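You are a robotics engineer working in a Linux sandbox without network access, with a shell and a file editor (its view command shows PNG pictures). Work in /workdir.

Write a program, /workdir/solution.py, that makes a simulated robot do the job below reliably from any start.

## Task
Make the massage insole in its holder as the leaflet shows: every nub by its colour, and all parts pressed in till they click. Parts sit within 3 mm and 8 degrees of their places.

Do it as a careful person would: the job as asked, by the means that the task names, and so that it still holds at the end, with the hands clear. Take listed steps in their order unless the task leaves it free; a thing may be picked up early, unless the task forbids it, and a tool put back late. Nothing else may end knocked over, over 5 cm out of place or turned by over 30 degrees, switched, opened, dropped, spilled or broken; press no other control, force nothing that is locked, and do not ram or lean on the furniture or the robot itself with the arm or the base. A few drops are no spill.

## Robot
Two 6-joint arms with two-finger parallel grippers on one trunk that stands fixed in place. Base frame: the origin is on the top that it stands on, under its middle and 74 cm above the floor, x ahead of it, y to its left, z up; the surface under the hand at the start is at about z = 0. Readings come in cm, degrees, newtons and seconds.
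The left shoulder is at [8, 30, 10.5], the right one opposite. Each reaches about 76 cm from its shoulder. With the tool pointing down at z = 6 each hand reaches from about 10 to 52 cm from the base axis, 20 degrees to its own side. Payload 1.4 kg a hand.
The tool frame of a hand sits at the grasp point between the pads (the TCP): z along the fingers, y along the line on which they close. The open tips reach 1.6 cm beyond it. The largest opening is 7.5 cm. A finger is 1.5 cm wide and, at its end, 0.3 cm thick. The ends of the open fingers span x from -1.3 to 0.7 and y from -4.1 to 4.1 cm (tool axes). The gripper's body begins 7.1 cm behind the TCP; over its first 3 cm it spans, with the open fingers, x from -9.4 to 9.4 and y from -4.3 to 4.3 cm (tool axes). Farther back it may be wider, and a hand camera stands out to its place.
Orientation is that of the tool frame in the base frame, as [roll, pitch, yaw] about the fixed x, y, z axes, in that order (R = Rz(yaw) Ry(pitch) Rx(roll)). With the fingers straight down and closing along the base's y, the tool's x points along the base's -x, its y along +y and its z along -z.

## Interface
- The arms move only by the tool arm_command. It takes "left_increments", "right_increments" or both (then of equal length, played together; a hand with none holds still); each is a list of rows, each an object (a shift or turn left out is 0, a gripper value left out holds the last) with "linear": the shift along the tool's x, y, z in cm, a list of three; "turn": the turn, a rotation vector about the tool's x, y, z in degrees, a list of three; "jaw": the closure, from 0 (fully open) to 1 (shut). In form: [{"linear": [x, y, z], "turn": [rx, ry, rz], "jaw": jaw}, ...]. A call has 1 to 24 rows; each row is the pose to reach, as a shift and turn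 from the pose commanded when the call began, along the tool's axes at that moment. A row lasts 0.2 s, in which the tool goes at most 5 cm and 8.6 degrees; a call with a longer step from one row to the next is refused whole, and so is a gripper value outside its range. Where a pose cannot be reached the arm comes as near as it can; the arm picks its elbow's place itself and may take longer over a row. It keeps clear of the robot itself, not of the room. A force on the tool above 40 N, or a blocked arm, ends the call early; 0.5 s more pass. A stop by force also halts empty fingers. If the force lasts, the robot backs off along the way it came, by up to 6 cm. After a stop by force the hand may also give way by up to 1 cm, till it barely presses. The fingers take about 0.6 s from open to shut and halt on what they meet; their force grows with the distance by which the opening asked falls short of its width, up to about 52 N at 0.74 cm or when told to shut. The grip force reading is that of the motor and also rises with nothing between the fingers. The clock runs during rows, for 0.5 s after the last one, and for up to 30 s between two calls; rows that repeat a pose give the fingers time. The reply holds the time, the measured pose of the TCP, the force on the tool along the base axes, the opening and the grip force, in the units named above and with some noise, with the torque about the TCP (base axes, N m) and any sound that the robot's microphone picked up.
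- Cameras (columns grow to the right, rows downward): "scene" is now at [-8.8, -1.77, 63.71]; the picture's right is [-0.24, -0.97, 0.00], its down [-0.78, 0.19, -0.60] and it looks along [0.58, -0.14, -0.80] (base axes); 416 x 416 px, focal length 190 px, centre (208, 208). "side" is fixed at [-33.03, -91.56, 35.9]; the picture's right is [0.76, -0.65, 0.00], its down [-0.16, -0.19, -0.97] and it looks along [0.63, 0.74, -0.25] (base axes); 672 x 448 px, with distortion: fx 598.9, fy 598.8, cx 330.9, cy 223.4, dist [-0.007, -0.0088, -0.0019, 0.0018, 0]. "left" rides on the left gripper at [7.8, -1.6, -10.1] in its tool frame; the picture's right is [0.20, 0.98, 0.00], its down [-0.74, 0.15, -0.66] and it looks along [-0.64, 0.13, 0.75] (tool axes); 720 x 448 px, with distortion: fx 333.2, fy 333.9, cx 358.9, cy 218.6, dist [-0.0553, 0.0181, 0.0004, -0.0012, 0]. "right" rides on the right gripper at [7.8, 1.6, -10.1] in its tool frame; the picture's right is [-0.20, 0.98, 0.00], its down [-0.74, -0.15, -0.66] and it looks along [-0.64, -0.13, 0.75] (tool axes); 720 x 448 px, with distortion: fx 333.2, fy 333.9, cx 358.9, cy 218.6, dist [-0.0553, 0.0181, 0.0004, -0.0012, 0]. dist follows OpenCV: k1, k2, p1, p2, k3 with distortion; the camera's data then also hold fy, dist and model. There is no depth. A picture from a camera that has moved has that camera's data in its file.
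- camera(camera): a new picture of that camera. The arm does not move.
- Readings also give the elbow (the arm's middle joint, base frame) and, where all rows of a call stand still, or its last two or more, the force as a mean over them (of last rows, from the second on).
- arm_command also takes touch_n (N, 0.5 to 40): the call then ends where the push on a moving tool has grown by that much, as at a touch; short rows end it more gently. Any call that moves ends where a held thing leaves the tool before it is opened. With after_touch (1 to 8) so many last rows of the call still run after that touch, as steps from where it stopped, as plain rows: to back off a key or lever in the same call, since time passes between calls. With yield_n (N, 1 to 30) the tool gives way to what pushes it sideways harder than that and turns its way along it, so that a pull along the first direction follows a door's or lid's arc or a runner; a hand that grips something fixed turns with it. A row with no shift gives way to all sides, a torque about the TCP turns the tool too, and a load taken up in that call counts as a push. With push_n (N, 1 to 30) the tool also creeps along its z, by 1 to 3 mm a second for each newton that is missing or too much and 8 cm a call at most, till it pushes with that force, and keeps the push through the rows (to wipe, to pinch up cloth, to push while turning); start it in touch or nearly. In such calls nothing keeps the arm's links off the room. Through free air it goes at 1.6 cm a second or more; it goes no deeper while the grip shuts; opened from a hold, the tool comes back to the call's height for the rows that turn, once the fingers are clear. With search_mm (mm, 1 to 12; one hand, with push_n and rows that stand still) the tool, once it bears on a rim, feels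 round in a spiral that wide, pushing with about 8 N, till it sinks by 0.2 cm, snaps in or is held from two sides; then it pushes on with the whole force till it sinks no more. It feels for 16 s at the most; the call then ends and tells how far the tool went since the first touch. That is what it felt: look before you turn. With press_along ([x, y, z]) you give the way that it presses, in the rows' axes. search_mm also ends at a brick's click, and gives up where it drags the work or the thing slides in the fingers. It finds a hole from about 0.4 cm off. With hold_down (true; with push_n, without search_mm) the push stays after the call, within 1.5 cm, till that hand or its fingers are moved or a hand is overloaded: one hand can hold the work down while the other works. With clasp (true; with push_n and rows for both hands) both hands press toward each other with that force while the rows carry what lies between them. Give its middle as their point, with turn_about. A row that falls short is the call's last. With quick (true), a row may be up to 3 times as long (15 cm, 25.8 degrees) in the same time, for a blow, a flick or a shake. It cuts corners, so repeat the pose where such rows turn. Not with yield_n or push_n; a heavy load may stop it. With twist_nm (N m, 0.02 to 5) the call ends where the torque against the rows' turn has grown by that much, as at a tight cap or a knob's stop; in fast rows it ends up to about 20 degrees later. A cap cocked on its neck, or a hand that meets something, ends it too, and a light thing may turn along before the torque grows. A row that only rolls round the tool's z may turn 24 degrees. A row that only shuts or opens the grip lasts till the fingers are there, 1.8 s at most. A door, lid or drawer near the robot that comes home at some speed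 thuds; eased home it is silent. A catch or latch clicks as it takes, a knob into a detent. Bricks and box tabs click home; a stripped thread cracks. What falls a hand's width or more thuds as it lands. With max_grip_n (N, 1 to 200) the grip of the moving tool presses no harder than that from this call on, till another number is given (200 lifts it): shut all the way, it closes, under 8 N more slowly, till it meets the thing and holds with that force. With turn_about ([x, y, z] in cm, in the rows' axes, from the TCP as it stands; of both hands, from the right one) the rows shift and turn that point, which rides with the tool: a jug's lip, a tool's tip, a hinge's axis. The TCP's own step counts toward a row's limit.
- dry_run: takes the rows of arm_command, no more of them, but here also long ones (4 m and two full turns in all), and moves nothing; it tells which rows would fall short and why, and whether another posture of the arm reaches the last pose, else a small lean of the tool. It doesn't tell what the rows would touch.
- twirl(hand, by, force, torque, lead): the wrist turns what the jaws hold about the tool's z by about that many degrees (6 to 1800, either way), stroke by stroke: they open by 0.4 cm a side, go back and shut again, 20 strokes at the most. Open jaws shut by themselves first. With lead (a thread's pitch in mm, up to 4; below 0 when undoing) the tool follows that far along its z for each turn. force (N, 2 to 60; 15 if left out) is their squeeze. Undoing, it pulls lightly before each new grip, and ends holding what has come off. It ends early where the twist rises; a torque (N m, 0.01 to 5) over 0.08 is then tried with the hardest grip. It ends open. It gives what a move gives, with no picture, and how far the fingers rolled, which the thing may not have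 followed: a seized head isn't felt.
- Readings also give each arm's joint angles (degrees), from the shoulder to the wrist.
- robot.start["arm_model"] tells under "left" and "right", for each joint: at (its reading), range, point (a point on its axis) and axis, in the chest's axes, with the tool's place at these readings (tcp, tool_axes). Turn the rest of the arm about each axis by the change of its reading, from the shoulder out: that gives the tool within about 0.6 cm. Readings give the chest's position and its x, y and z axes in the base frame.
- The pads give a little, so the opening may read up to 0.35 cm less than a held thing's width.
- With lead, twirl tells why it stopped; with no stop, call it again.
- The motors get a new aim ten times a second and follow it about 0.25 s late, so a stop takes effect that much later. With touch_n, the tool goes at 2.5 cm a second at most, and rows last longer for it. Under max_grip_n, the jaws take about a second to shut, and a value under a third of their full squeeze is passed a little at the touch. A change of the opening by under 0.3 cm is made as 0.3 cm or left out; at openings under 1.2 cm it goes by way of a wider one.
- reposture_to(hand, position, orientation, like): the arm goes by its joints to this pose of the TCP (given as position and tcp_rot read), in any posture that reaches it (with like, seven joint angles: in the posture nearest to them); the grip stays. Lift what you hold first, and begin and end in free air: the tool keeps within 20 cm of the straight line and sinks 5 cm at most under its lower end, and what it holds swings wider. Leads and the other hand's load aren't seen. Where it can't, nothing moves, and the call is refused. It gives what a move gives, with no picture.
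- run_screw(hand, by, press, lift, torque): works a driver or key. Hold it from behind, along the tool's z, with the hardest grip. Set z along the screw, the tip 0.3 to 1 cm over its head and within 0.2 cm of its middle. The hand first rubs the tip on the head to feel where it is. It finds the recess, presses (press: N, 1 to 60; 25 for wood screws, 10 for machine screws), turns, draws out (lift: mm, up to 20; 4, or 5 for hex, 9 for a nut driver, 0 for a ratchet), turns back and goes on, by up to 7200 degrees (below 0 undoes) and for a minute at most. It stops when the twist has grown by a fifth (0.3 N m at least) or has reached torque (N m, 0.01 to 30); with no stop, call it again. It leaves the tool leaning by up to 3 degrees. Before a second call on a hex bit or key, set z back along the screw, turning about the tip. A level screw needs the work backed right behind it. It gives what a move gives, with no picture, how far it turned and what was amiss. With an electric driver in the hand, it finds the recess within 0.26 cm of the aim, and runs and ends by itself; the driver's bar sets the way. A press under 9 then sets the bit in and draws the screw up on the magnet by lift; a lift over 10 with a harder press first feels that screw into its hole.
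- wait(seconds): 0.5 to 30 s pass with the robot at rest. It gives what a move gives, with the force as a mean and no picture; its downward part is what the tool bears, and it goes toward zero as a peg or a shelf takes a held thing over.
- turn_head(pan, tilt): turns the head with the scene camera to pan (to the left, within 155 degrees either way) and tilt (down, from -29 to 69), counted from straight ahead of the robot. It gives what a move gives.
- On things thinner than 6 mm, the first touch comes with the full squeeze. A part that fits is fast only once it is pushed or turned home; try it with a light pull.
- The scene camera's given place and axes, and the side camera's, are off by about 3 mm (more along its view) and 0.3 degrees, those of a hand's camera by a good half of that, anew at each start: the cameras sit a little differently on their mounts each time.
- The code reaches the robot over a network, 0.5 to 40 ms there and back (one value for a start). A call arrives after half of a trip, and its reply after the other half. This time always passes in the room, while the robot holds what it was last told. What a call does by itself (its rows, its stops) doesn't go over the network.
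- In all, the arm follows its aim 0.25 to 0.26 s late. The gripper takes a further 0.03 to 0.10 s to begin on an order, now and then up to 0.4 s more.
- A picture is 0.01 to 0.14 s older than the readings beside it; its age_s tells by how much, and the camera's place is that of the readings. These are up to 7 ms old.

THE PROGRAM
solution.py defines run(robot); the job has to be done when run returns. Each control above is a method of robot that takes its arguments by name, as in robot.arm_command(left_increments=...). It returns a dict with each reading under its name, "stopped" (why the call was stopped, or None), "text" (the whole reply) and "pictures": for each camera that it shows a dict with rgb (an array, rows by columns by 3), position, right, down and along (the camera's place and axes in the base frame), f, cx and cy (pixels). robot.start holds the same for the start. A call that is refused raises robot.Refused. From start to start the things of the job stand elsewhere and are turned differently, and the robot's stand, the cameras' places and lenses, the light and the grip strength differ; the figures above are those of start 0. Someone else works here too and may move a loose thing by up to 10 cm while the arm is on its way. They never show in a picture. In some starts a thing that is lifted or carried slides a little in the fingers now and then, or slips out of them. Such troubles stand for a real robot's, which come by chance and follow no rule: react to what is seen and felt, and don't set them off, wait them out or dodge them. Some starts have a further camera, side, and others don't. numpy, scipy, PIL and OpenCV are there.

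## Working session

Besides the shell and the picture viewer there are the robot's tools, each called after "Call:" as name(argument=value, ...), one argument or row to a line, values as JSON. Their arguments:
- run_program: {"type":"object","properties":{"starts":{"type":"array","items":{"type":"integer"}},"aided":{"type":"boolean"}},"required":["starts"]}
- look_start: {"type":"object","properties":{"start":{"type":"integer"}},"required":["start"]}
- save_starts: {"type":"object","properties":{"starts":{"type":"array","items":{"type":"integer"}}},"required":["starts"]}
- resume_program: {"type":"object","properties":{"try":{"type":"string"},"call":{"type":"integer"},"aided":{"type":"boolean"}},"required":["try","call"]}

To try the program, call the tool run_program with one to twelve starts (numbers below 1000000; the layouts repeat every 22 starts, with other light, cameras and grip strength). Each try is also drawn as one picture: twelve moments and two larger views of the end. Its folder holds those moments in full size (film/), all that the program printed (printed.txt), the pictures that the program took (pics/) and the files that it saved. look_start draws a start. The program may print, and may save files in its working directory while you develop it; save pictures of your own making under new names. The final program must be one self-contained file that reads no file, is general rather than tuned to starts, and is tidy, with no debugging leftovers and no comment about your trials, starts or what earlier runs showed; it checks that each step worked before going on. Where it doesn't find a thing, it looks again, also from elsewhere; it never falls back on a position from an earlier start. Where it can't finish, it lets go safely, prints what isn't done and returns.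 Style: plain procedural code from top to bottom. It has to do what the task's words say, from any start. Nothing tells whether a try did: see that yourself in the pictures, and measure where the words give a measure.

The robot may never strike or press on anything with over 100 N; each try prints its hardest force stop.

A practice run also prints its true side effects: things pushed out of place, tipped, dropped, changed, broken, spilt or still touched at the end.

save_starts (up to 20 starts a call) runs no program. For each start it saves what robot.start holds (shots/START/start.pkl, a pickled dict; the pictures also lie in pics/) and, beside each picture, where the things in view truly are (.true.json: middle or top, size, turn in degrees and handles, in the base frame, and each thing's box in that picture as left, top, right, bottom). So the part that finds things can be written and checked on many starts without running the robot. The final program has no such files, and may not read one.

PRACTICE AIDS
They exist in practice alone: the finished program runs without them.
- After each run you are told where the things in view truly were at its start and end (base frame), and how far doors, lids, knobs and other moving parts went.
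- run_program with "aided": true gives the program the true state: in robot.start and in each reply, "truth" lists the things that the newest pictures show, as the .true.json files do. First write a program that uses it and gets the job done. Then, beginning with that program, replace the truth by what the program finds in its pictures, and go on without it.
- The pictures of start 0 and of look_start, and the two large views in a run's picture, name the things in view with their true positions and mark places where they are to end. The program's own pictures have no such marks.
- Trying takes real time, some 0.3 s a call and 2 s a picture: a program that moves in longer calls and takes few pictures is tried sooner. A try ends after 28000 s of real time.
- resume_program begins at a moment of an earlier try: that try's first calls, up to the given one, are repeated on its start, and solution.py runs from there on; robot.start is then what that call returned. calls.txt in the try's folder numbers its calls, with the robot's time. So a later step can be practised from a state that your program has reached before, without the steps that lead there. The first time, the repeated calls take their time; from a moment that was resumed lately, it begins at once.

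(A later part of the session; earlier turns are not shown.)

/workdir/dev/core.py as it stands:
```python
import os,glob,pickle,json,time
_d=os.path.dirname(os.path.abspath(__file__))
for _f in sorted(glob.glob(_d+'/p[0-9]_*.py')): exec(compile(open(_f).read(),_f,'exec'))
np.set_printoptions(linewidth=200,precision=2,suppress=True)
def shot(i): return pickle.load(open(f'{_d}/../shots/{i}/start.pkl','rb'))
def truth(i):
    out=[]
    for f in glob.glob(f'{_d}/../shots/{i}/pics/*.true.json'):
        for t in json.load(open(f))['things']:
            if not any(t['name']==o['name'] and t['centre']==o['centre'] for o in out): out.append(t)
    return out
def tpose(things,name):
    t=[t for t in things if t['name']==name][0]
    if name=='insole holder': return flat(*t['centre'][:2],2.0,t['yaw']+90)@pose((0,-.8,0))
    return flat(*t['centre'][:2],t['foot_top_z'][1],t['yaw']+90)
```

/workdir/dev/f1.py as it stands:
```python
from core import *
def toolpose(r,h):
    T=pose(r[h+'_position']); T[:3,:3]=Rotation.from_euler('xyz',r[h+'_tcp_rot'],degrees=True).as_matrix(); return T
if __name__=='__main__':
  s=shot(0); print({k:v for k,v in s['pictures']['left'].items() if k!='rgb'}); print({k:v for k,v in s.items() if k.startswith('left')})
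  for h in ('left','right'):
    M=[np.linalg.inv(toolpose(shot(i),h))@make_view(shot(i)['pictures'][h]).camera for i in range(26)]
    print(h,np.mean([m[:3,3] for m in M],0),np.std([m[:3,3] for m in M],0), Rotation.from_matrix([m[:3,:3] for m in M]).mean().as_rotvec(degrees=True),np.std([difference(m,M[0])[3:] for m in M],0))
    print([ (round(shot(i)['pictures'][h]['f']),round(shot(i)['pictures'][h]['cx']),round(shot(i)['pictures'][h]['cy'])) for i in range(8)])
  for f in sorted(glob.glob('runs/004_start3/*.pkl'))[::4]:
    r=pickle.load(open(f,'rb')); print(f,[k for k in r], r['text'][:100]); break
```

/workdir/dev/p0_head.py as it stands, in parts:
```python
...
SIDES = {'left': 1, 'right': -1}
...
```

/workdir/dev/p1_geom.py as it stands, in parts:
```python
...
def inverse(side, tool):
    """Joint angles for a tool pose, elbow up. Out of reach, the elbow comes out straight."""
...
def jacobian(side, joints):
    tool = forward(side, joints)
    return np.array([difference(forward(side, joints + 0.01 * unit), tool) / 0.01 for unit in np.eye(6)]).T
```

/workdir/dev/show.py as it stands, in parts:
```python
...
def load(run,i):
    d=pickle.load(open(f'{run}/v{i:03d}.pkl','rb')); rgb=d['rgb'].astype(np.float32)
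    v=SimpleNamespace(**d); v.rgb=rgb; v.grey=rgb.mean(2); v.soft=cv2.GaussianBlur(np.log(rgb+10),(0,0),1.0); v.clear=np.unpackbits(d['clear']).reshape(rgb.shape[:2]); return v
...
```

View /workdir/tmp/a.png

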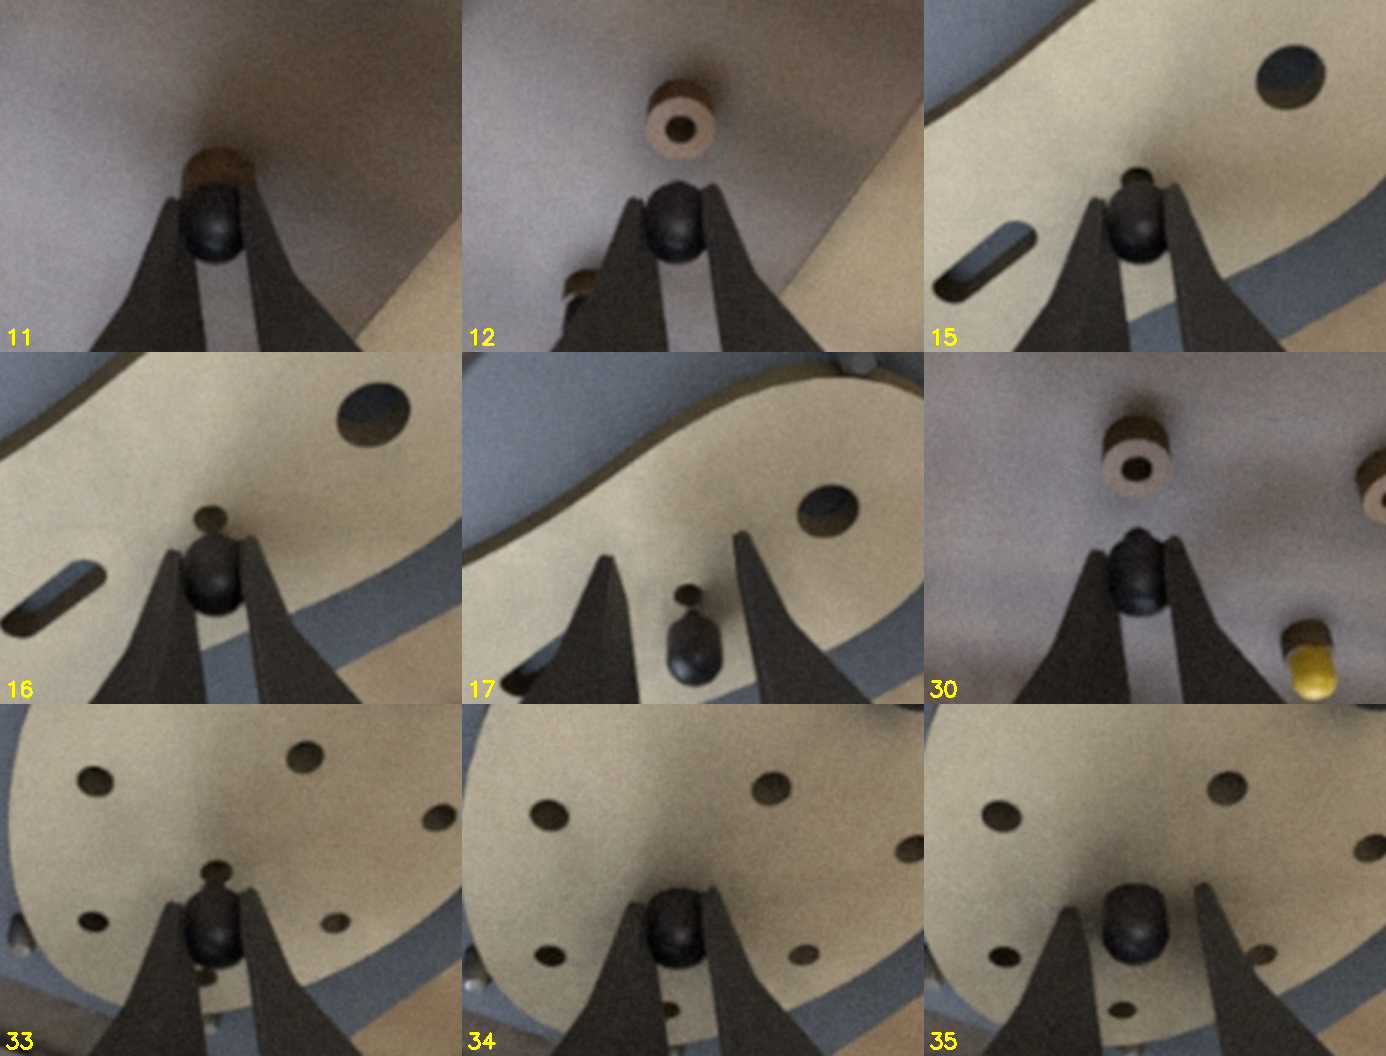

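```bash
cd /workdir; cat > dev/l2.py <<'E'
from core import *
from f1 import toolpose
log,_=pickle.load(open('runs/005_start3/steps.pkl','rb'))
A=[];B=[];S=[];TAU=[]
for hand_,kind,p,R,L in log:
    T=np.eye(4);T[:3,:3]=R;T[:3,3]=p; s=SIDES[hand_]; q=inverse(s,toolpose(L,hand_)); J=jacobian(s,q); J[:3]*=.01*180/np.pi
    W=np.r_[L[hand_+'_contact_force'],L[hand_+'_moment']]; sl=inverse(s,T)-q
    w=np.array([1,1,1,10,10,10.]); A.append(-np.linalg.inv(J.T)*sl*w[:,None]); B.append(W*w); S.append(sl); TAU.append(J.T@W)
for b in range(3):
    a=np.vstack(A[51*b:51*b+51]);y=np.concatenate(B[51*b:51*b+51]);k=np.linalg.lstsq(a,y,rcond=None)[0]
    print(k,(y-a@k).reshape(-1,6).std(0),y.reshape(-1,6).std(0))
print(np.linalg.lstsq(np.c_[S,np.ones(len(S))],np.array(TAU),rcond=None)[0].T)
for k in range(60,70): print(log[k][4]['right_contact_force'],log[k][4]['right_moment'],S[k],TAU[k])
E
python3 dev/l2.py
```

```text
[0.04 0.03 0.14 0.06 0.04 0.09] [1.65 0.96 1.14 0.44 0.78 0.32] [1.84 1.09 1.35 0.34 0.48 0.44]
[ 0.32  0.17  0.06 -0.05  0.01  0.08] [2.36 2.64 1.15 0.96 0.81 0.27] [2.71 3.07 1.12 0.4  0.42 0.41]
[ 0.15 -0.11  0.31 -0.13 -0.02  0.08] [1.99 0.8  1.12 0.42 0.74 0.25] [2.29 0.99 1.42 0.32 0.45 0.37]
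[[-0.47  0.04  0.02 -0.02 -0.07  0.06 -0.02]
 [ 0.49  0.11 -0.49 -0.04 -0.26 -0.1  -0.05]
 [ 1.03  0.76 -0.97 -0.17 -0.33 -0.35 -0.18]
 [ 0.62  0.75 -0.42 -0.11 -0.14 -0.28 -0.11]
 [ 0.26 -0.02 -0.01  0.03 -0.06  0.03  0.  ]
 [-0.08  0.   -0.01 -0.01  0.   -0.07  0.  ]]
[1.2, 0.0, 0.0] [0.02, 0.02, 0.01] [ 0.28  0.48 -0.82  0.51  0.41 -0.57] [-0.43 -0.03 -0.21 -0.18  0.12 -0.03]
[-1.0, -2.4, -0.8] [0.05, 0.01, 0.04] [ 0.27  0.46 -0.81  0.52  0.41 -0.57] [-0.35  0.41  0.89  0.6   0.08 -0.05]
[-5.4, -5.9, -3.0] [0.01, -0.04, -0.12] [-0.22  0.7  -0.64  0.33 -0.19 -0.26] [-0.11  1.52  2.96  2.05  0.07  0.12]
[-2.0, -3.1, -1.1] [-0.05, -0.06, 0.02] [ 0.24  0.89 -0.62 -0.22 -0.33  0.42] [-0.23  0.62  1.3   0.93  0.14 -0.08]
[4.4, 5.9, 1.0] [-0.07, 0.01, 0.01] [-0.28 -0.64  0.08 -0.33 -0.25  0.25] [ 0.32 -0.67 -2.29 -1.68 -0.08  0.01]
[-3.4, -3.3, -1.0] [0.03, -0.01, -0.07] [ 0.39  0.68 -0.54  0.42 -0.39 -0.38] [ 0.11  0.56  1.53  1.13 -0.04  0.08]
[-1.3, -1.7, -1.3] [0.07, -0.01, -0.04] [ 0.08  0.92 -0.95  0.67  0.19 -0.46] [-0.12  0.59  0.91  0.53  0.01  0.05]
[4.0, 3.5, 0.9] [-0.07, 0.08, 0.04] [ 0.33 -0.68  0.37 -0.5   0.68  0.55] [-0.27 -0.52 -1.67 -1.17  0.07 -0.07]
[-2.9, -1.2, -0.4] [-0.02, 0.0, -0.04] [-0.13  1.35 -1.35  0.89 -0.26 -0.09] [ 0.6   0.24  0.83  0.71 -0.19  0.09]
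[-2.6, -4.7, -0.9] [-0.02, 0.01, 0.05] [ 0.3   1.03 -1.02 -0.3   0.57  0.56] [-0.45  0.58  1.62  1.31  0.15 -0.09]
```

```bash
cd /workdir/dev; ls -la; cat build.sh; cat p0_head.py p1_geom.py
```

```text
total 20856
drwxr-xr-x 2 agent agent     4096 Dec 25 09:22 .
drwxr-xr-x 9 agent agent     4096 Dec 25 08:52 ..
-rw-r--r-- 1 agent agent      673 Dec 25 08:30 a3.py
-rw-r--r-- 1 agent agent     1679 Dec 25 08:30 a4.py
-rw-r--r-- 1 agent agent     1223 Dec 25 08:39 a5.py
-rw-r--r-- 1 agent agent     1473 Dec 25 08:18 aik.py
-rwxr-xr-x 1 agent agent      190 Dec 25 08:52 build.sh
-rw-r--r-- 1 agent agent     1518 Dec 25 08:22 cam.py
-rw-r--r-- 1 agent agent      784 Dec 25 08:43 core.py
-rw-r--r-- 1 agent agent     1616 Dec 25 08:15 ex1.py
-rw-r--r-- 1 agent agent     2118 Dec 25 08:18 ex2.py
-rw-r--r-- 1 agent agent     1402 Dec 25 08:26 ex3.py
-rw-r--r-- 1 agent agent     3726 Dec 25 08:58 ex4.py
-rw-r--r-- 1 agent agent     6791 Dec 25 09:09 ex5.py
-rw-r--r-- 1 agent agent      930 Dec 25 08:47 f1.py
-rw-r--r-- 1 agent agent      606 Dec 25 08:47 f2.py
-rw-r--r-- 1 agent agent     1365 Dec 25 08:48 f3.py
-rw-r--r-- 1 agent agent     1653 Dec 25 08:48 f4.py
-rw-r--r-- 1 agent agent     3802 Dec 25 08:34 fit0.py
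-rw-r--r-- 1 agent agent   347049 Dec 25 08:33 fits.pkl
-rw-r--r-- 1 agent agent 17493440 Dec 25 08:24 footba.pkl
-rw-r--r-- 1 agent agent  3276928 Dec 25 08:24 footmean.npy
-rw-r--r-- 1 agent agent     1130 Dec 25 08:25 footmodel.npz
-rw-r--r-- 1 agent agent     2650 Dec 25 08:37 k2.py
-rw-r--r-- 1 agent agent     1759 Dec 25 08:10 kin.py
-rw-r--r-- 1 agent agent     1310 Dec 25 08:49 l1.py
-rw-r--r-- 1 agent agent      847 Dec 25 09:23 l2.py
-rw-r--r-- 1 agent agent     1623 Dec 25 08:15 lib0.py
-rw-r--r-- 1 agent agent      350 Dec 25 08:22 m1.py
-rw-r--r-- 1 agent agent     3257 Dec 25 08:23 m2.py
-rw-r--r-- 1 agent agent     2505 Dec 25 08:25 m3.py
-rw-r--r-- 1 agent agent     1322 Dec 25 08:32 m4.py
-rw-r--r-- 1 agent agent     2969 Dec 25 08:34 m5.py
-rw-r--r-- 1 agent agent     2973 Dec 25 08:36 m6.py
-rw-r--r-- 1 agent agent    12761 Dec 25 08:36 model2.pkl
-rw-r--r-- 1 agent agent    13212 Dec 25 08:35 models.pkl
-rw-r--r-- 1 agent agent      926 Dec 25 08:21 mont.py
-rw-r--r-- 1 agent agent     1998 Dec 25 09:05 n1.py
-rw-r--r-- 1 agent agent     2268 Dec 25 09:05 n2.py
-rw-r--r-- 1 agent agent     2422 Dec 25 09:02 o1.py
-rw-r--r-- 1 agent agent     2392 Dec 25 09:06 p0_head.py
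-rw-r--r-- 1 agent agent     3216 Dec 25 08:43 p1_geom.py
-rw-r--r-- 1 agent agent    13277 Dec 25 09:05 p2_vision.py
-rw-r--r-- 1 agent agent     9928 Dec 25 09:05 p3_arm.py
-rw-r--r-- 1 agent agent      749 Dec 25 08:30 plot.py
-rw-r--r-- 1 agent agent     1514 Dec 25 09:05 show.py
-rw-r--r-- 1 agent agent      617 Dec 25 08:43 t1.py
-rw-r--r-- 1 agent agent     2291 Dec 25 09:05 tail.py
#!/bin/bash
# build.sh [extra files...]: the parts, then the extra files
cd /workdir/dev; cat p[0-9]_*.py "$@" > ../solution.py; python3 -m py_compile ../solution.py && wc -l ../solution.py
"""Assemble the massage insole in its holder, in the order of the leaflet.

Lengths are in cm and angles in degrees. A pose is a 4 x 4 matrix in the base frame.
"""
from types import SimpleNamespace

import cv2
import numpy as np
from scipy.interpolate import CubicSpline
from scipy.ndimage import gaussian_filter1d
from scipy.spatial.transform import Rotation

# The footbed, in its own frame: x toward the toes, z = 0 on its upper face.
OUTLINE = [(12.65, 0.53), (12.15, 2.09), (10.99, 3.26), (9.25, 4.07), (7.41, 4.56), (5.45, 4.59), (3.25, 4.21),
           (0.98, 3.74), (-1.05, 3.46), (-2.94, 3.47), (-5.05, 3.8), (-7.33, 4.2), (-9.6, 4.18), (-11.53, 3.23),
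           (-12.64, 1.35), (-12.13, -0.54), (-10.6, -1.8), (-8.5, -2.31), (-6.11, -2.5), (-4.02, -2.82),
           (-2.01, -3.32), (0.49, -3.99), (2.61, -4.43), (4.2, -4.61), (5.96, -4.59), (8.37, -4.08),
           (10.7, -2.87), (12.28, -1.23)]
HEEL_HOLE, ARCH_SLOT = (-9.88, 1.02), (-2.47, 0.11)
NUB_HOLES = [(-6.38, 0.78), (1.84, -0.19), (7.86, 0.11), (10.68, 1.77), (4.85, -0.16), (7.57, 3.11), (4.14, -3.11),
             (4.36, 2.81), (7.35, -2.92), (10.46, -1.25)]
FOOTBED_THICKNESS = 0.8
WAIST, WAIST_YAW = (-4.6, 0.5), -10.4

# The nub board, and profiles of (radius, height) with 0 where a part rests.
SOCKETS = [(x, y) for y in (6, 0, -6) for x in (-6, 0, 6)] + [(12, 6)]
SOCKET = [(0.75, -0.9), (0.75, 0.0)]
NUB = [(0.6, 0.0)] + [(0.6 * np.cos(a), 0.74 + 0.48 * np.sin(a)) for a in np.linspace(0, np.pi / 2, 9)]

# Heights above the table.
HOLDER_TOP, RAIL_TOP, SOCKET_TOP, BOARD_TOP = 2.0, 1.7, 1.8, 1.0

# The arms.
SIDES = {'left': 1, 'right': -1}
UPPER_ARM, FOREARM, WRIST, ELBOW_STRAIGHT = 26.4, 25.22, 7.48, 13.76
TCP_FROM_WRIST = np.array([4.4, 0.0, 16.5])
JOINT_LOW = np.array([-140, -85, 15, -87, 5, -115])
JOINT_HIGH = np.array([140, 115, 170, 87, 175, 115])

LAG = np.array([0.28, 0.45, 0.62, 0.48, 0.45, 0.38])

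# The left hand's camera (its right, down and along as columns) and the open fingers' outline, in the tool frame.
CAMERA_PLACE = (7.77, -1.62, -10.1)
CAMERA_AXES = [[0.203, -0.7383, -0.6432], [0.9792, 0.1531, 0.1333], [0.0, -0.6569, 0.754]]
FINGER = [(0.31, 6.41, -4.55), (0.78, 4.42, -1.4), (0.73, 3.96, 1.39), (0.53, 3.76, 1.55), (-0.55, 3.7, 1.38),
          (-4.42, 3.83, -3.44)]
FINGER_ROOT = [(1.4, 6.0, -6.8), (1.6, 3.75, -6.0), (-4.6, 3.75, -6.0)]
FINGER_CORNER = (0.62, 0.0, 1.58)

# ---------------------------------------------------------------- poses and kinematics

def pose(place=(0, 0, 0), turn=(0, 0, 0)):
    result = np.eye(4)
    result[:3, :3] = cv2.Rodrigues(np.radians(np.asarray(turn, float)))[0]
    result[:3, 3] = place
    return result


def flat(x, y, z, yaw):
    return pose((x, y, z), (0, 0, yaw))


def apply(frame, points):
    return np.asarray(points, float) @ frame[:3, :3].T + frame[:3, 3]


def nudged(frame, change):
    """The frame shifted by change[:3] and turned about its own origin by change[3:], in base axes."""
    result = pose(frame[:3, 3] + change[:3], change[3:])
    result[:3, :3] = result[:3, :3] @ frame[:3, :3]
    return result


def raised(frame, height):
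    return pose((0, 0, height)) @ frame


def difference(goal, start):
    """The change that nudges start onto goal."""
    turn = Rotation.from_matrix(goal[:3, :3] @ start[:3, :3].T).as_rotvec(degrees=True)
    return np.r_[goal[:3, 3] - start[:3, 3], turn]


def yaw_of(frame):
    return np.degrees(np.arctan2(frame[1, 0], frame[0, 0]))


def slant_of(frame):
    return np.degrees(np.arccos(np.clip(frame[2, 2], -1, 1)))


def levelled(frame):
    return flat(*frame[:3, 3], yaw_of(frame))


def hand_pose(point, yaw, tilt, tool_point=(0, 0, 0)):
    """Fingers down, then tilted forward; the given point of the tool lies at point."""
    return flat(*point, yaw) @ pose(turn=(0, 180 - tilt, 0)) @ pose(-np.asarray(tool_point, float))


def forward(side, joints):
    links = [((6, 30 * side, 10.5), (0, 0, -side), 0), ((2, 0, 0), (0, 1, 0), 0),
             ((0, 0, UPPER_ARM), (0, 1, 0), -ELBOW_STRAIGHT), ((0, 0, FOREARM), (0, 1, 0), ELBOW_STRAIGHT),
             ((0, 0, WRIST), (-side, 0, 0), -90), ((0, 0, 0), (0, 0, -side), 0)]
    frame = np.eye(4)
    for (place, axis, zero), angle in zip(links, joints):
        frame = frame @ pose(place, np.multiply(axis, angle + zero))
    return frame @ pose(TCP_FROM_WRIST)


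def inverse(side, tool):
    """Joint angles for a tool pose, elbow up. Out of reach, the elbow comes out straight."""
    wrist = apply(tool, -TCP_FROM_WRIST) - (6, 30 * side, 10.5)
    swing = np.arctan2(wrist[1], wrist[0])
    outward, sideways = np.array([np.cos(swing), np.sin(swing), 0]), np.array([-np.sin(swing), np.cos(swing), 0])
    tool_x, tool_z = tool[:3, 0], tool[:3, 2]
    pitch = np.arctan2(tool_z @ outward, -tool_z[2])
    out, up = wrist @ outward - 2 - WRIST * np.sin(pitch), wrist[2] + WRIST * np.cos(pitch)
    bend = np.arccos(np.clip((out ** 2 + up ** 2 - UPPER_ARM ** 2 - FOREARM ** 2) / (2 * UPPER_ARM * FOREARM), -1, 1))
    lean = np.arctan2(out, up) - np.arctan2(FOREARM * np.sin(bend), UPPER_ARM + FOREARM * np.cos(bend))
    ahead = outward * np.cos(pitch) + (0, 0, np.sin(pitch))
    roll = np.arctan2(np.cross(ahead, tool_x) @ tool_z, -ahead @ tool_x)
    angles = [-side * swing, lean, bend, np.pi - pitch - lean - bend, side * np.arcsin(tool_z @ sideways), side * roll]
    return np.degrees(angles) + (0, 0, ELBOW_STRAIGHT, -ELBOW_STRAIGHT, 90, 0)


def jacobian(side, joints):
    tool = forward(side, joints)
    return np.array([difference(forward(side, joints + 0.01 * unit), tool) / 0.01 for unit in np.eye(6)]).T
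```

```bash
cd /workdir/dev; cat p2_vision.py
```

```text
# ---------------------------------------------------------------- pictures

def make_view(picture, camera=None):
    """A picture with its lens and the pose of its camera (by default the pose given with it)."""
    if camera is None:
        camera = pose(picture['position'])
        axes = np.array([picture['right'], picture['down'], picture['along']]).T
        camera[:3, :3] = Rotation.from_matrix(axes).as_matrix()
    rgb = np.asarray(picture['rgb'], np.float32)
    return SimpleNamespace(rgb=rgb, grey=rgb.mean(2), soft=cv2.GaussianBlur(np.log(rgb + 10), (0, 0), 1.0),
                           camera=camera, clear=np.ones(rgb.shape[:2], np.uint8),
                           focal=np.array([picture['f'], picture.get('fy', picture['f'])]),
                           centre=np.array([picture['cx'], picture['cy']]),
                           dist=np.array(picture.get('dist', np.zeros(5)), float))


def project(view, points):
    local = (points - view.camera[:3, 3]) @ view.camera[:3, :3]
    depth = np.maximum(local[..., 2], 0.5 * np.hypot(local[..., 0], local[..., 1]) + 1e-6)
    x, y = local[..., 0] / depth, local[..., 1] / depth
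    k1, k2, p1, p2, k3 = view.dist
    r2 = x * x + y * y
    gain = 1 + r2 * (k1 + r2 * (k2 + r2 * k3))
    bent = [x * gain + 2 * p1 * x * y + p2 * (r2 + 2 * x * x), y * gain + p1 * (r2 + 2 * y * y) + 2 * p2 * x * y]
    return np.stack(bent, -1) * view.focal + view.centre


def on_level(view, pixel, z):
    """Where the ray through a pixel meets the level z."""
    normalised = np.reshape((np.asarray(pixel, float) - view.centre) / view.focal, (1, 1, 2))
    ray = view.camera[:3, :3] @ np.r_[cv2.undistortPoints(normalised, np.eye(3), view.dist).ravel(), 1]
    return view.camera[:3, 3] + ray * (z - view.camera[2, 3]) / min(ray[2], -0.01)


def sample(image, pixels):
    return cv2.remap(image, pixels.astype(np.float32), None, cv2.INTER_LINEAR, borderMode=cv2.BORDER_REPLICATE)


def in_sight(view, pixels, margin=3):
    height, width = view.clear.shape
    inside = np.all((pixels >= margin) & (pixels < (width - margin, height - margin)), axis=-1)
    columns, rows = np.moveaxis(np.clip(pixels, 0, (width - 1, height - 1)).astype(int), -1, 0)
    return inside & (view.clear[rows, columns] > 0)


def from_above(view, image, centre, radius, z, density):
    """The image laid out on the level z round centre (columns along x, rows along y), and where it is valid."""
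    steps = np.arange(-int(radius * density), int(radius * density) + 1) / density
    x, y = np.meshgrid(centre[0] + steps, centre[1] + steps)
    pixels = project(view, np.dstack([x, y, np.full_like(x, z)]))
    return sample(image, pixels), in_sight(view, pixels)


# ---------------------------------------------------------------- shapes
# A contour is an array of rows (point, direction along it), with the thing on its left as seen by the camera.

def footbed_outline(count):
    spline = CubicSpline(np.arange(len(OUTLINE) + 1), OUTLINE + OUTLINE[:1], bc_type='periodic')
    steps = np.arange(count) * len(OUTLINE) / count
    along = spline(steps, 1)
    return np.c_[spline(steps), 0 * steps, along / np.linalg.norm(along, axis=1, keepdims=True), 0 * steps]


def hole_rim(centre, radius, count, half_length=0.0):
    angles = (np.arange(count) + 0.5) * 2 * np.pi / count
    x = centre[0] + radius * np.cos(angles) + half_length * np.sign(np.cos(angles))
    return np.c_[x, centre[1] + radius * np.sin(angles), 0 * x, np.sin(angles), -np.cos(angles), 0 * x]


def footbed_contour(filled=()):
    rims = {HEEL_HOLE: hole_rim(HEEL_HOLE, 0.62, 16), ARCH_SLOT: hole_rim(ARCH_SLOT, 0.42, 20, 1.1)}
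    rims.update({hole: hole_rim(hole, 0.31, 10) for hole in NUB_HOLES})
    return [footbed_outline(168)] + [rim for hole, rim in rims.items() if hole not in filled]


def turned(profile, stretch=1.0):
    """Points on a body turned from a profile of (radius, height) and stretched along x."""
    radius, height = np.transpose(profile)
    angle = np.linspace(0, 2 * np.pi, 36, endpoint=False)[:, None]
    return np.stack([stretch * radius * np.cos(angle), radius * np.sin(angle), height + 0 * angle], -1).reshape(-1, 3)


def dome(radius, bottom, rise):
    return [(radius * np.cos(angle), bottom + rise * np.sin(angle)) for angle in np.linspace(0, np.pi / 2, 9)]


def silhouette(body, eye, count):
    """The contour of a convex body as seen from eye, which is given in the body's frame."""
    ahead = (body.mean(0) - eye) / np.linalg.norm(body.mean(0) - eye)
    right = np.cross(ahead, np.eye(3)[np.argmin(np.abs(ahead))])
    seen = (body - eye) @ np.c_[right, np.cross(ahead, right)] / ((body - eye) @ ahead)[:, None]
    hull = cv2.convexHull(np.float32(seen * 1000), clockwise=True, returnPoints=False).ravel()
    hull = np.r_[hull, hull[0]]
    lengths = np.r_[0, np.cumsum(np.linalg.norm(np.diff(seen[hull], axis=0), axis=1))]

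    def around(shares):
        return np.array([np.interp(shares % 1 * lengths[-1], lengths, column) for column in body[hull].T]).T

    shares = np.arange(count) / count
    along = around(shares + 0.01) - around(shares - 0.01)
    along -= np.outer(along @ ahead, ahead)
    return np.c_[around(shares), along / np.linalg.norm(along, axis=1, keepdims=True)]


def board_contour(eye, occupied):
    """The sockets' feet and the nubs in them. The board's frame lies on the sockets' tops."""
    contours = []
    for socket in SOCKETS:
        shift = np.r_[socket, 0, 0, 0, 0]
        foot = silhouette(turned(SOCKET), eye - shift[:3], 24)
        top = silhouette(turned(NUB), eye - shift[:3], 24) if socket in occupied else np.zeros((0, 6))
        contours.append(np.vstack([foot[foot[:, 2] < -0.2], top]) + shift)
    return contours


# ---------------------------------------------------------------- finding and fitting

def find_edges(view, points, ahead, kind, reach):
    """Across a contour, look for the edge within reach pixels: its offset and contrast at each point."""
    pixels = project(view, points)
    along = project(view, ahead) - pixels
    along /= np.linalg.norm(along, axis=1, keepdims=True) + 1e-9
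    across = along[:, ::-1] * (-1, 1)
    steps = np.arange(-reach - 4, reach + 4.1, 0.5)
    lines = pixels[:, None] + across[:, None] * steps[:, None]
    profiles = sum(sample(view.rgb, lines + k * along[:, None]) for k in (-1, 0, 1)) / 3
    profiles /= profiles.mean(2).max(1)[:, None, None] + 10
    if kind == 'line':
        response = -12 * gaussian_filter1d(profiles.mean(2), 3, order=2, axis=1)
    else:
        slope = 4 * gaussian_filter1d(profiles, 2, order=1, axis=1)
        response = {'bright': -slope.mean(2), 'dark': slope.mean(2), 'any': np.sqrt(np.mean(slope ** 2, 2))}[kind]
    before, here, after = response[:, :-2], response[:, 1:-1], response[:, 2:]
    peaks = (here >= before) & (here > after) & (np.abs(steps[1:-1]) <= reach)
    best = np.arange(len(pixels)), np.argmax(peaks * here * np.exp(-0.5 * (steps[1:-1] / reach) ** 2), axis=1)
    between = 0.25 * (before - after)[best] / np.minimum((before - 2 * here + after)[best], -1e-6)
    return pixels, across, steps[1:-1][best[1]] + between.clip(-0.5, 0.5), (here * peaks)[best]


def slide(view, pixels, across, kind, reach):
    """Shift a contour as a whole, by up to reach pixels, to where it lies best on edges. Gives shift and score."""
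    shifts = np.stack(np.meshgrid(*[np.arange(-reach, reach + 1)] * 2), -1).reshape(-1, 1, 2)
    rise = sample(view.soft, pixels + shifts + 1.5 * across) - sample(view.soft, pixels + shifts - 1.5 * across)
    response = {'bright': -rise.mean(2), 'dark': rise.mean(2), 'any': np.sqrt(np.mean(rise ** 2, 2))}[kind]
    scores = np.tanh(response / 0.25).mean(1)
    best = np.argmax(scores * (1 - 0.15 * np.sum(shifts[:, 0] ** 2, 1) / reach ** 2))
    return shifts[best, 0], scores[best]


def fit(view, shape, guess, spread, kind, reaches=(12, 8, 5, 3, 2, 2), slides=0):
    """Lay a shape onto the picture's edges, starting from a guessed pose that is good to spread (shifts, turns).

    shape(eye) gives a list of contours. In the first rounds (slides) each of them is matched as a whole.
    The result has the pose, its covariance, and the number and share of the visible points that lie on an edge.
    """
    change, stiffness = np.zeros(6), np.diag(1 / np.square(spread))
    result = SimpleNamespace(pose=guess, covariance=np.linalg.inv(stiffness), count=0, share=0.0)
    for turn, reach in enumerate(reaches):
        frame = nudged(guess, change)
        contours = shape(apply(np.linalg.inv(frame), view.camera[:3, 3]))
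        rows = np.vstack([np.c_[contour, np.full(len(contour), index)] for index, contour in enumerate(contours)])
        rows = rows[in_sight(view, project(view, apply(frame, rows[:, :3])))]
        if len(rows) < 6:
            return result
        points, ahead = rows[:, :3], rows[:, :3] + 0.05 * rows[:, 3:6]
        pixels, across, offsets, contrast = find_edges(view, apply(frame, points), apply(frame, ahead), kind, reach)
        for index in np.unique(rows[:, 6]) if turn < slides else []:
            part = rows[:, 6] == index
            shift, score = slide(view, pixels[part], across[part], kind, reach)
            offsets[part], contrast[part] = across[part] @ shift, score * 0.15 * part.sum() / len(contours[int(index)])
        moved = [project(view, apply(nudged(guess, change + 0.01 * unit), points)) for unit in np.eye(6)]
        slopes = np.sum((np.array(moved) - pixels) * across, axis=2).T / 0.01
        trust = np.clip((contrast - 0.02) / 0.08, 0, 1) / (0.25 * reach) ** 2
        step = np.zeros(6)
        for _ in range(6):
            weights = trust / (1 + ((offsets - slopes @ step) / (0.3 * reach + 0.1)) ** 2) ** 2
            information = (slopes.T * weights) @ slopes + stiffness
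            step = np.linalg.solve(information, (slopes.T * weights) @ offsets - stiffness @ change)
        change += step
    matched = (np.abs(offsets - slopes @ step) < 1.0) & (contrast > 0.03)
    return SimpleNamespace(pose=nudged(guess, change), covariance=np.linalg.inv(information),
                           count=int(matched.sum()), share=matched.mean())


def best_placement(maps, marks, centre, radius, z, yaws, density):
    """Slide and turn a set of marks over score maps. marks(yaw) gives rows (x, y, index of the map)."""
    size, span = maps[0].shape[0], 2 * int(radius * density) + 1
    corner, best = (size - span) // 2, (-np.inf, None)
    for yaw in yaws:
        rows = marks(yaw)
        total = np.zeros((span, span), np.float32)
        for x, y, index in rows:
            row, column = corner + int(round(y * density)), corner + int(round(x * density))
            total += maps[int(index)][row:row + span, column:column + span]
        _, score, _, place = cv2.minMaxLoc(total)
        if score / len(rows) > best[0]:
            best = score / len(rows), flat(*(centre[:2] + (np.array(place) - span // 2) / density), z, yaw)
    return best


def find_outline(view, kind, centre, radius, z, yaws):
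    """Search for the footbed's outline: a bright shape, or the holder's white line. Gives a score and a pose."""
    density = 3 if radius > 15 else 5
    image, valid = from_above(view, np.log(view.grey + 10), centre, radius + 14, z, 2 * density)
    image = cv2.GaussianBlur(image, (0, 0), 1.2)
    valid = cv2.erode(valid.astype(np.uint8), np.ones((9, 9)))

    def shifted(angle, distance):
        shift = np.float32([[1, 0, -np.cos(angle) * distance], [0, 1, -np.sin(angle) * distance]])
        return cv2.warpAffine(image, shift, image.shape[::-1], borderMode=cv2.BORDER_REPLICATE)

    maps = []
    for angle in np.arange(16) * np.pi / 8:
        outside, inside = shifted(angle, 4), shifted(angle, -4)
        score = (inside - outside) / 0.4 if kind == 'bright' else (image - np.maximum(inside, outside)) / 0.12
        score = cv2.dilate(np.clip(score, 0, 1) * valid, np.ones((3, 3)))
        maps.append(cv2.GaussianBlur(np.where(valid, score, 0.25).astype(np.float32), (0, 0), 1.0)[::2, ::2].copy())
    outline = footbed_outline(56)

    def marks(yaw):
        outward = np.degrees(np.arctan2(outline[:, 4], outline[:, 3])) - 90 + yaw
        return np.c_[apply(flat(0, 0, 0, yaw), outline[:, :3])[:, :2], np.round(outward / 22.5) % 16]

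    return best_placement(maps, marks, np.asarray(centre), radius, z, yaws, density)



def find_board(view, centre, radius, yaws):
    """Search for the grid of nubs and sockets, as spots that stand out. Gives a score and a pose."""
    density = 4
    image, valid = from_above(view, np.log(view.rgb + 10), centre, radius + 15, SOCKET_TOP + 0.4, density)
    ground = cv2.medianBlur(np.uint8(image * 45), 15) / np.float32(45)
    spots = np.linalg.norm(cv2.GaussianBlur(image - ground, (0, 0), 1.2), axis=2)
    around = cv2.dilate(spots, np.uint8(np.abs(np.hypot(*np.mgrid[-11:12, -11:12]) - 10) < 1))
    score = cv2.GaussianBlur(cv2.dilate(np.clip((spots - around) / 0.3, 0, 1), np.ones((3, 3))), (0, 0), 1.0)
    score = np.where(valid, score, 0.25).astype(np.float32)
    sockets = np.c_[SOCKETS, np.zeros(len(SOCKETS))]
    return best_placement([score], lambda yaw: apply(flat(0, 0, 0, yaw), sockets), np.asarray(centre), radius,
                          SOCKET_TOP, yaws, density)
```

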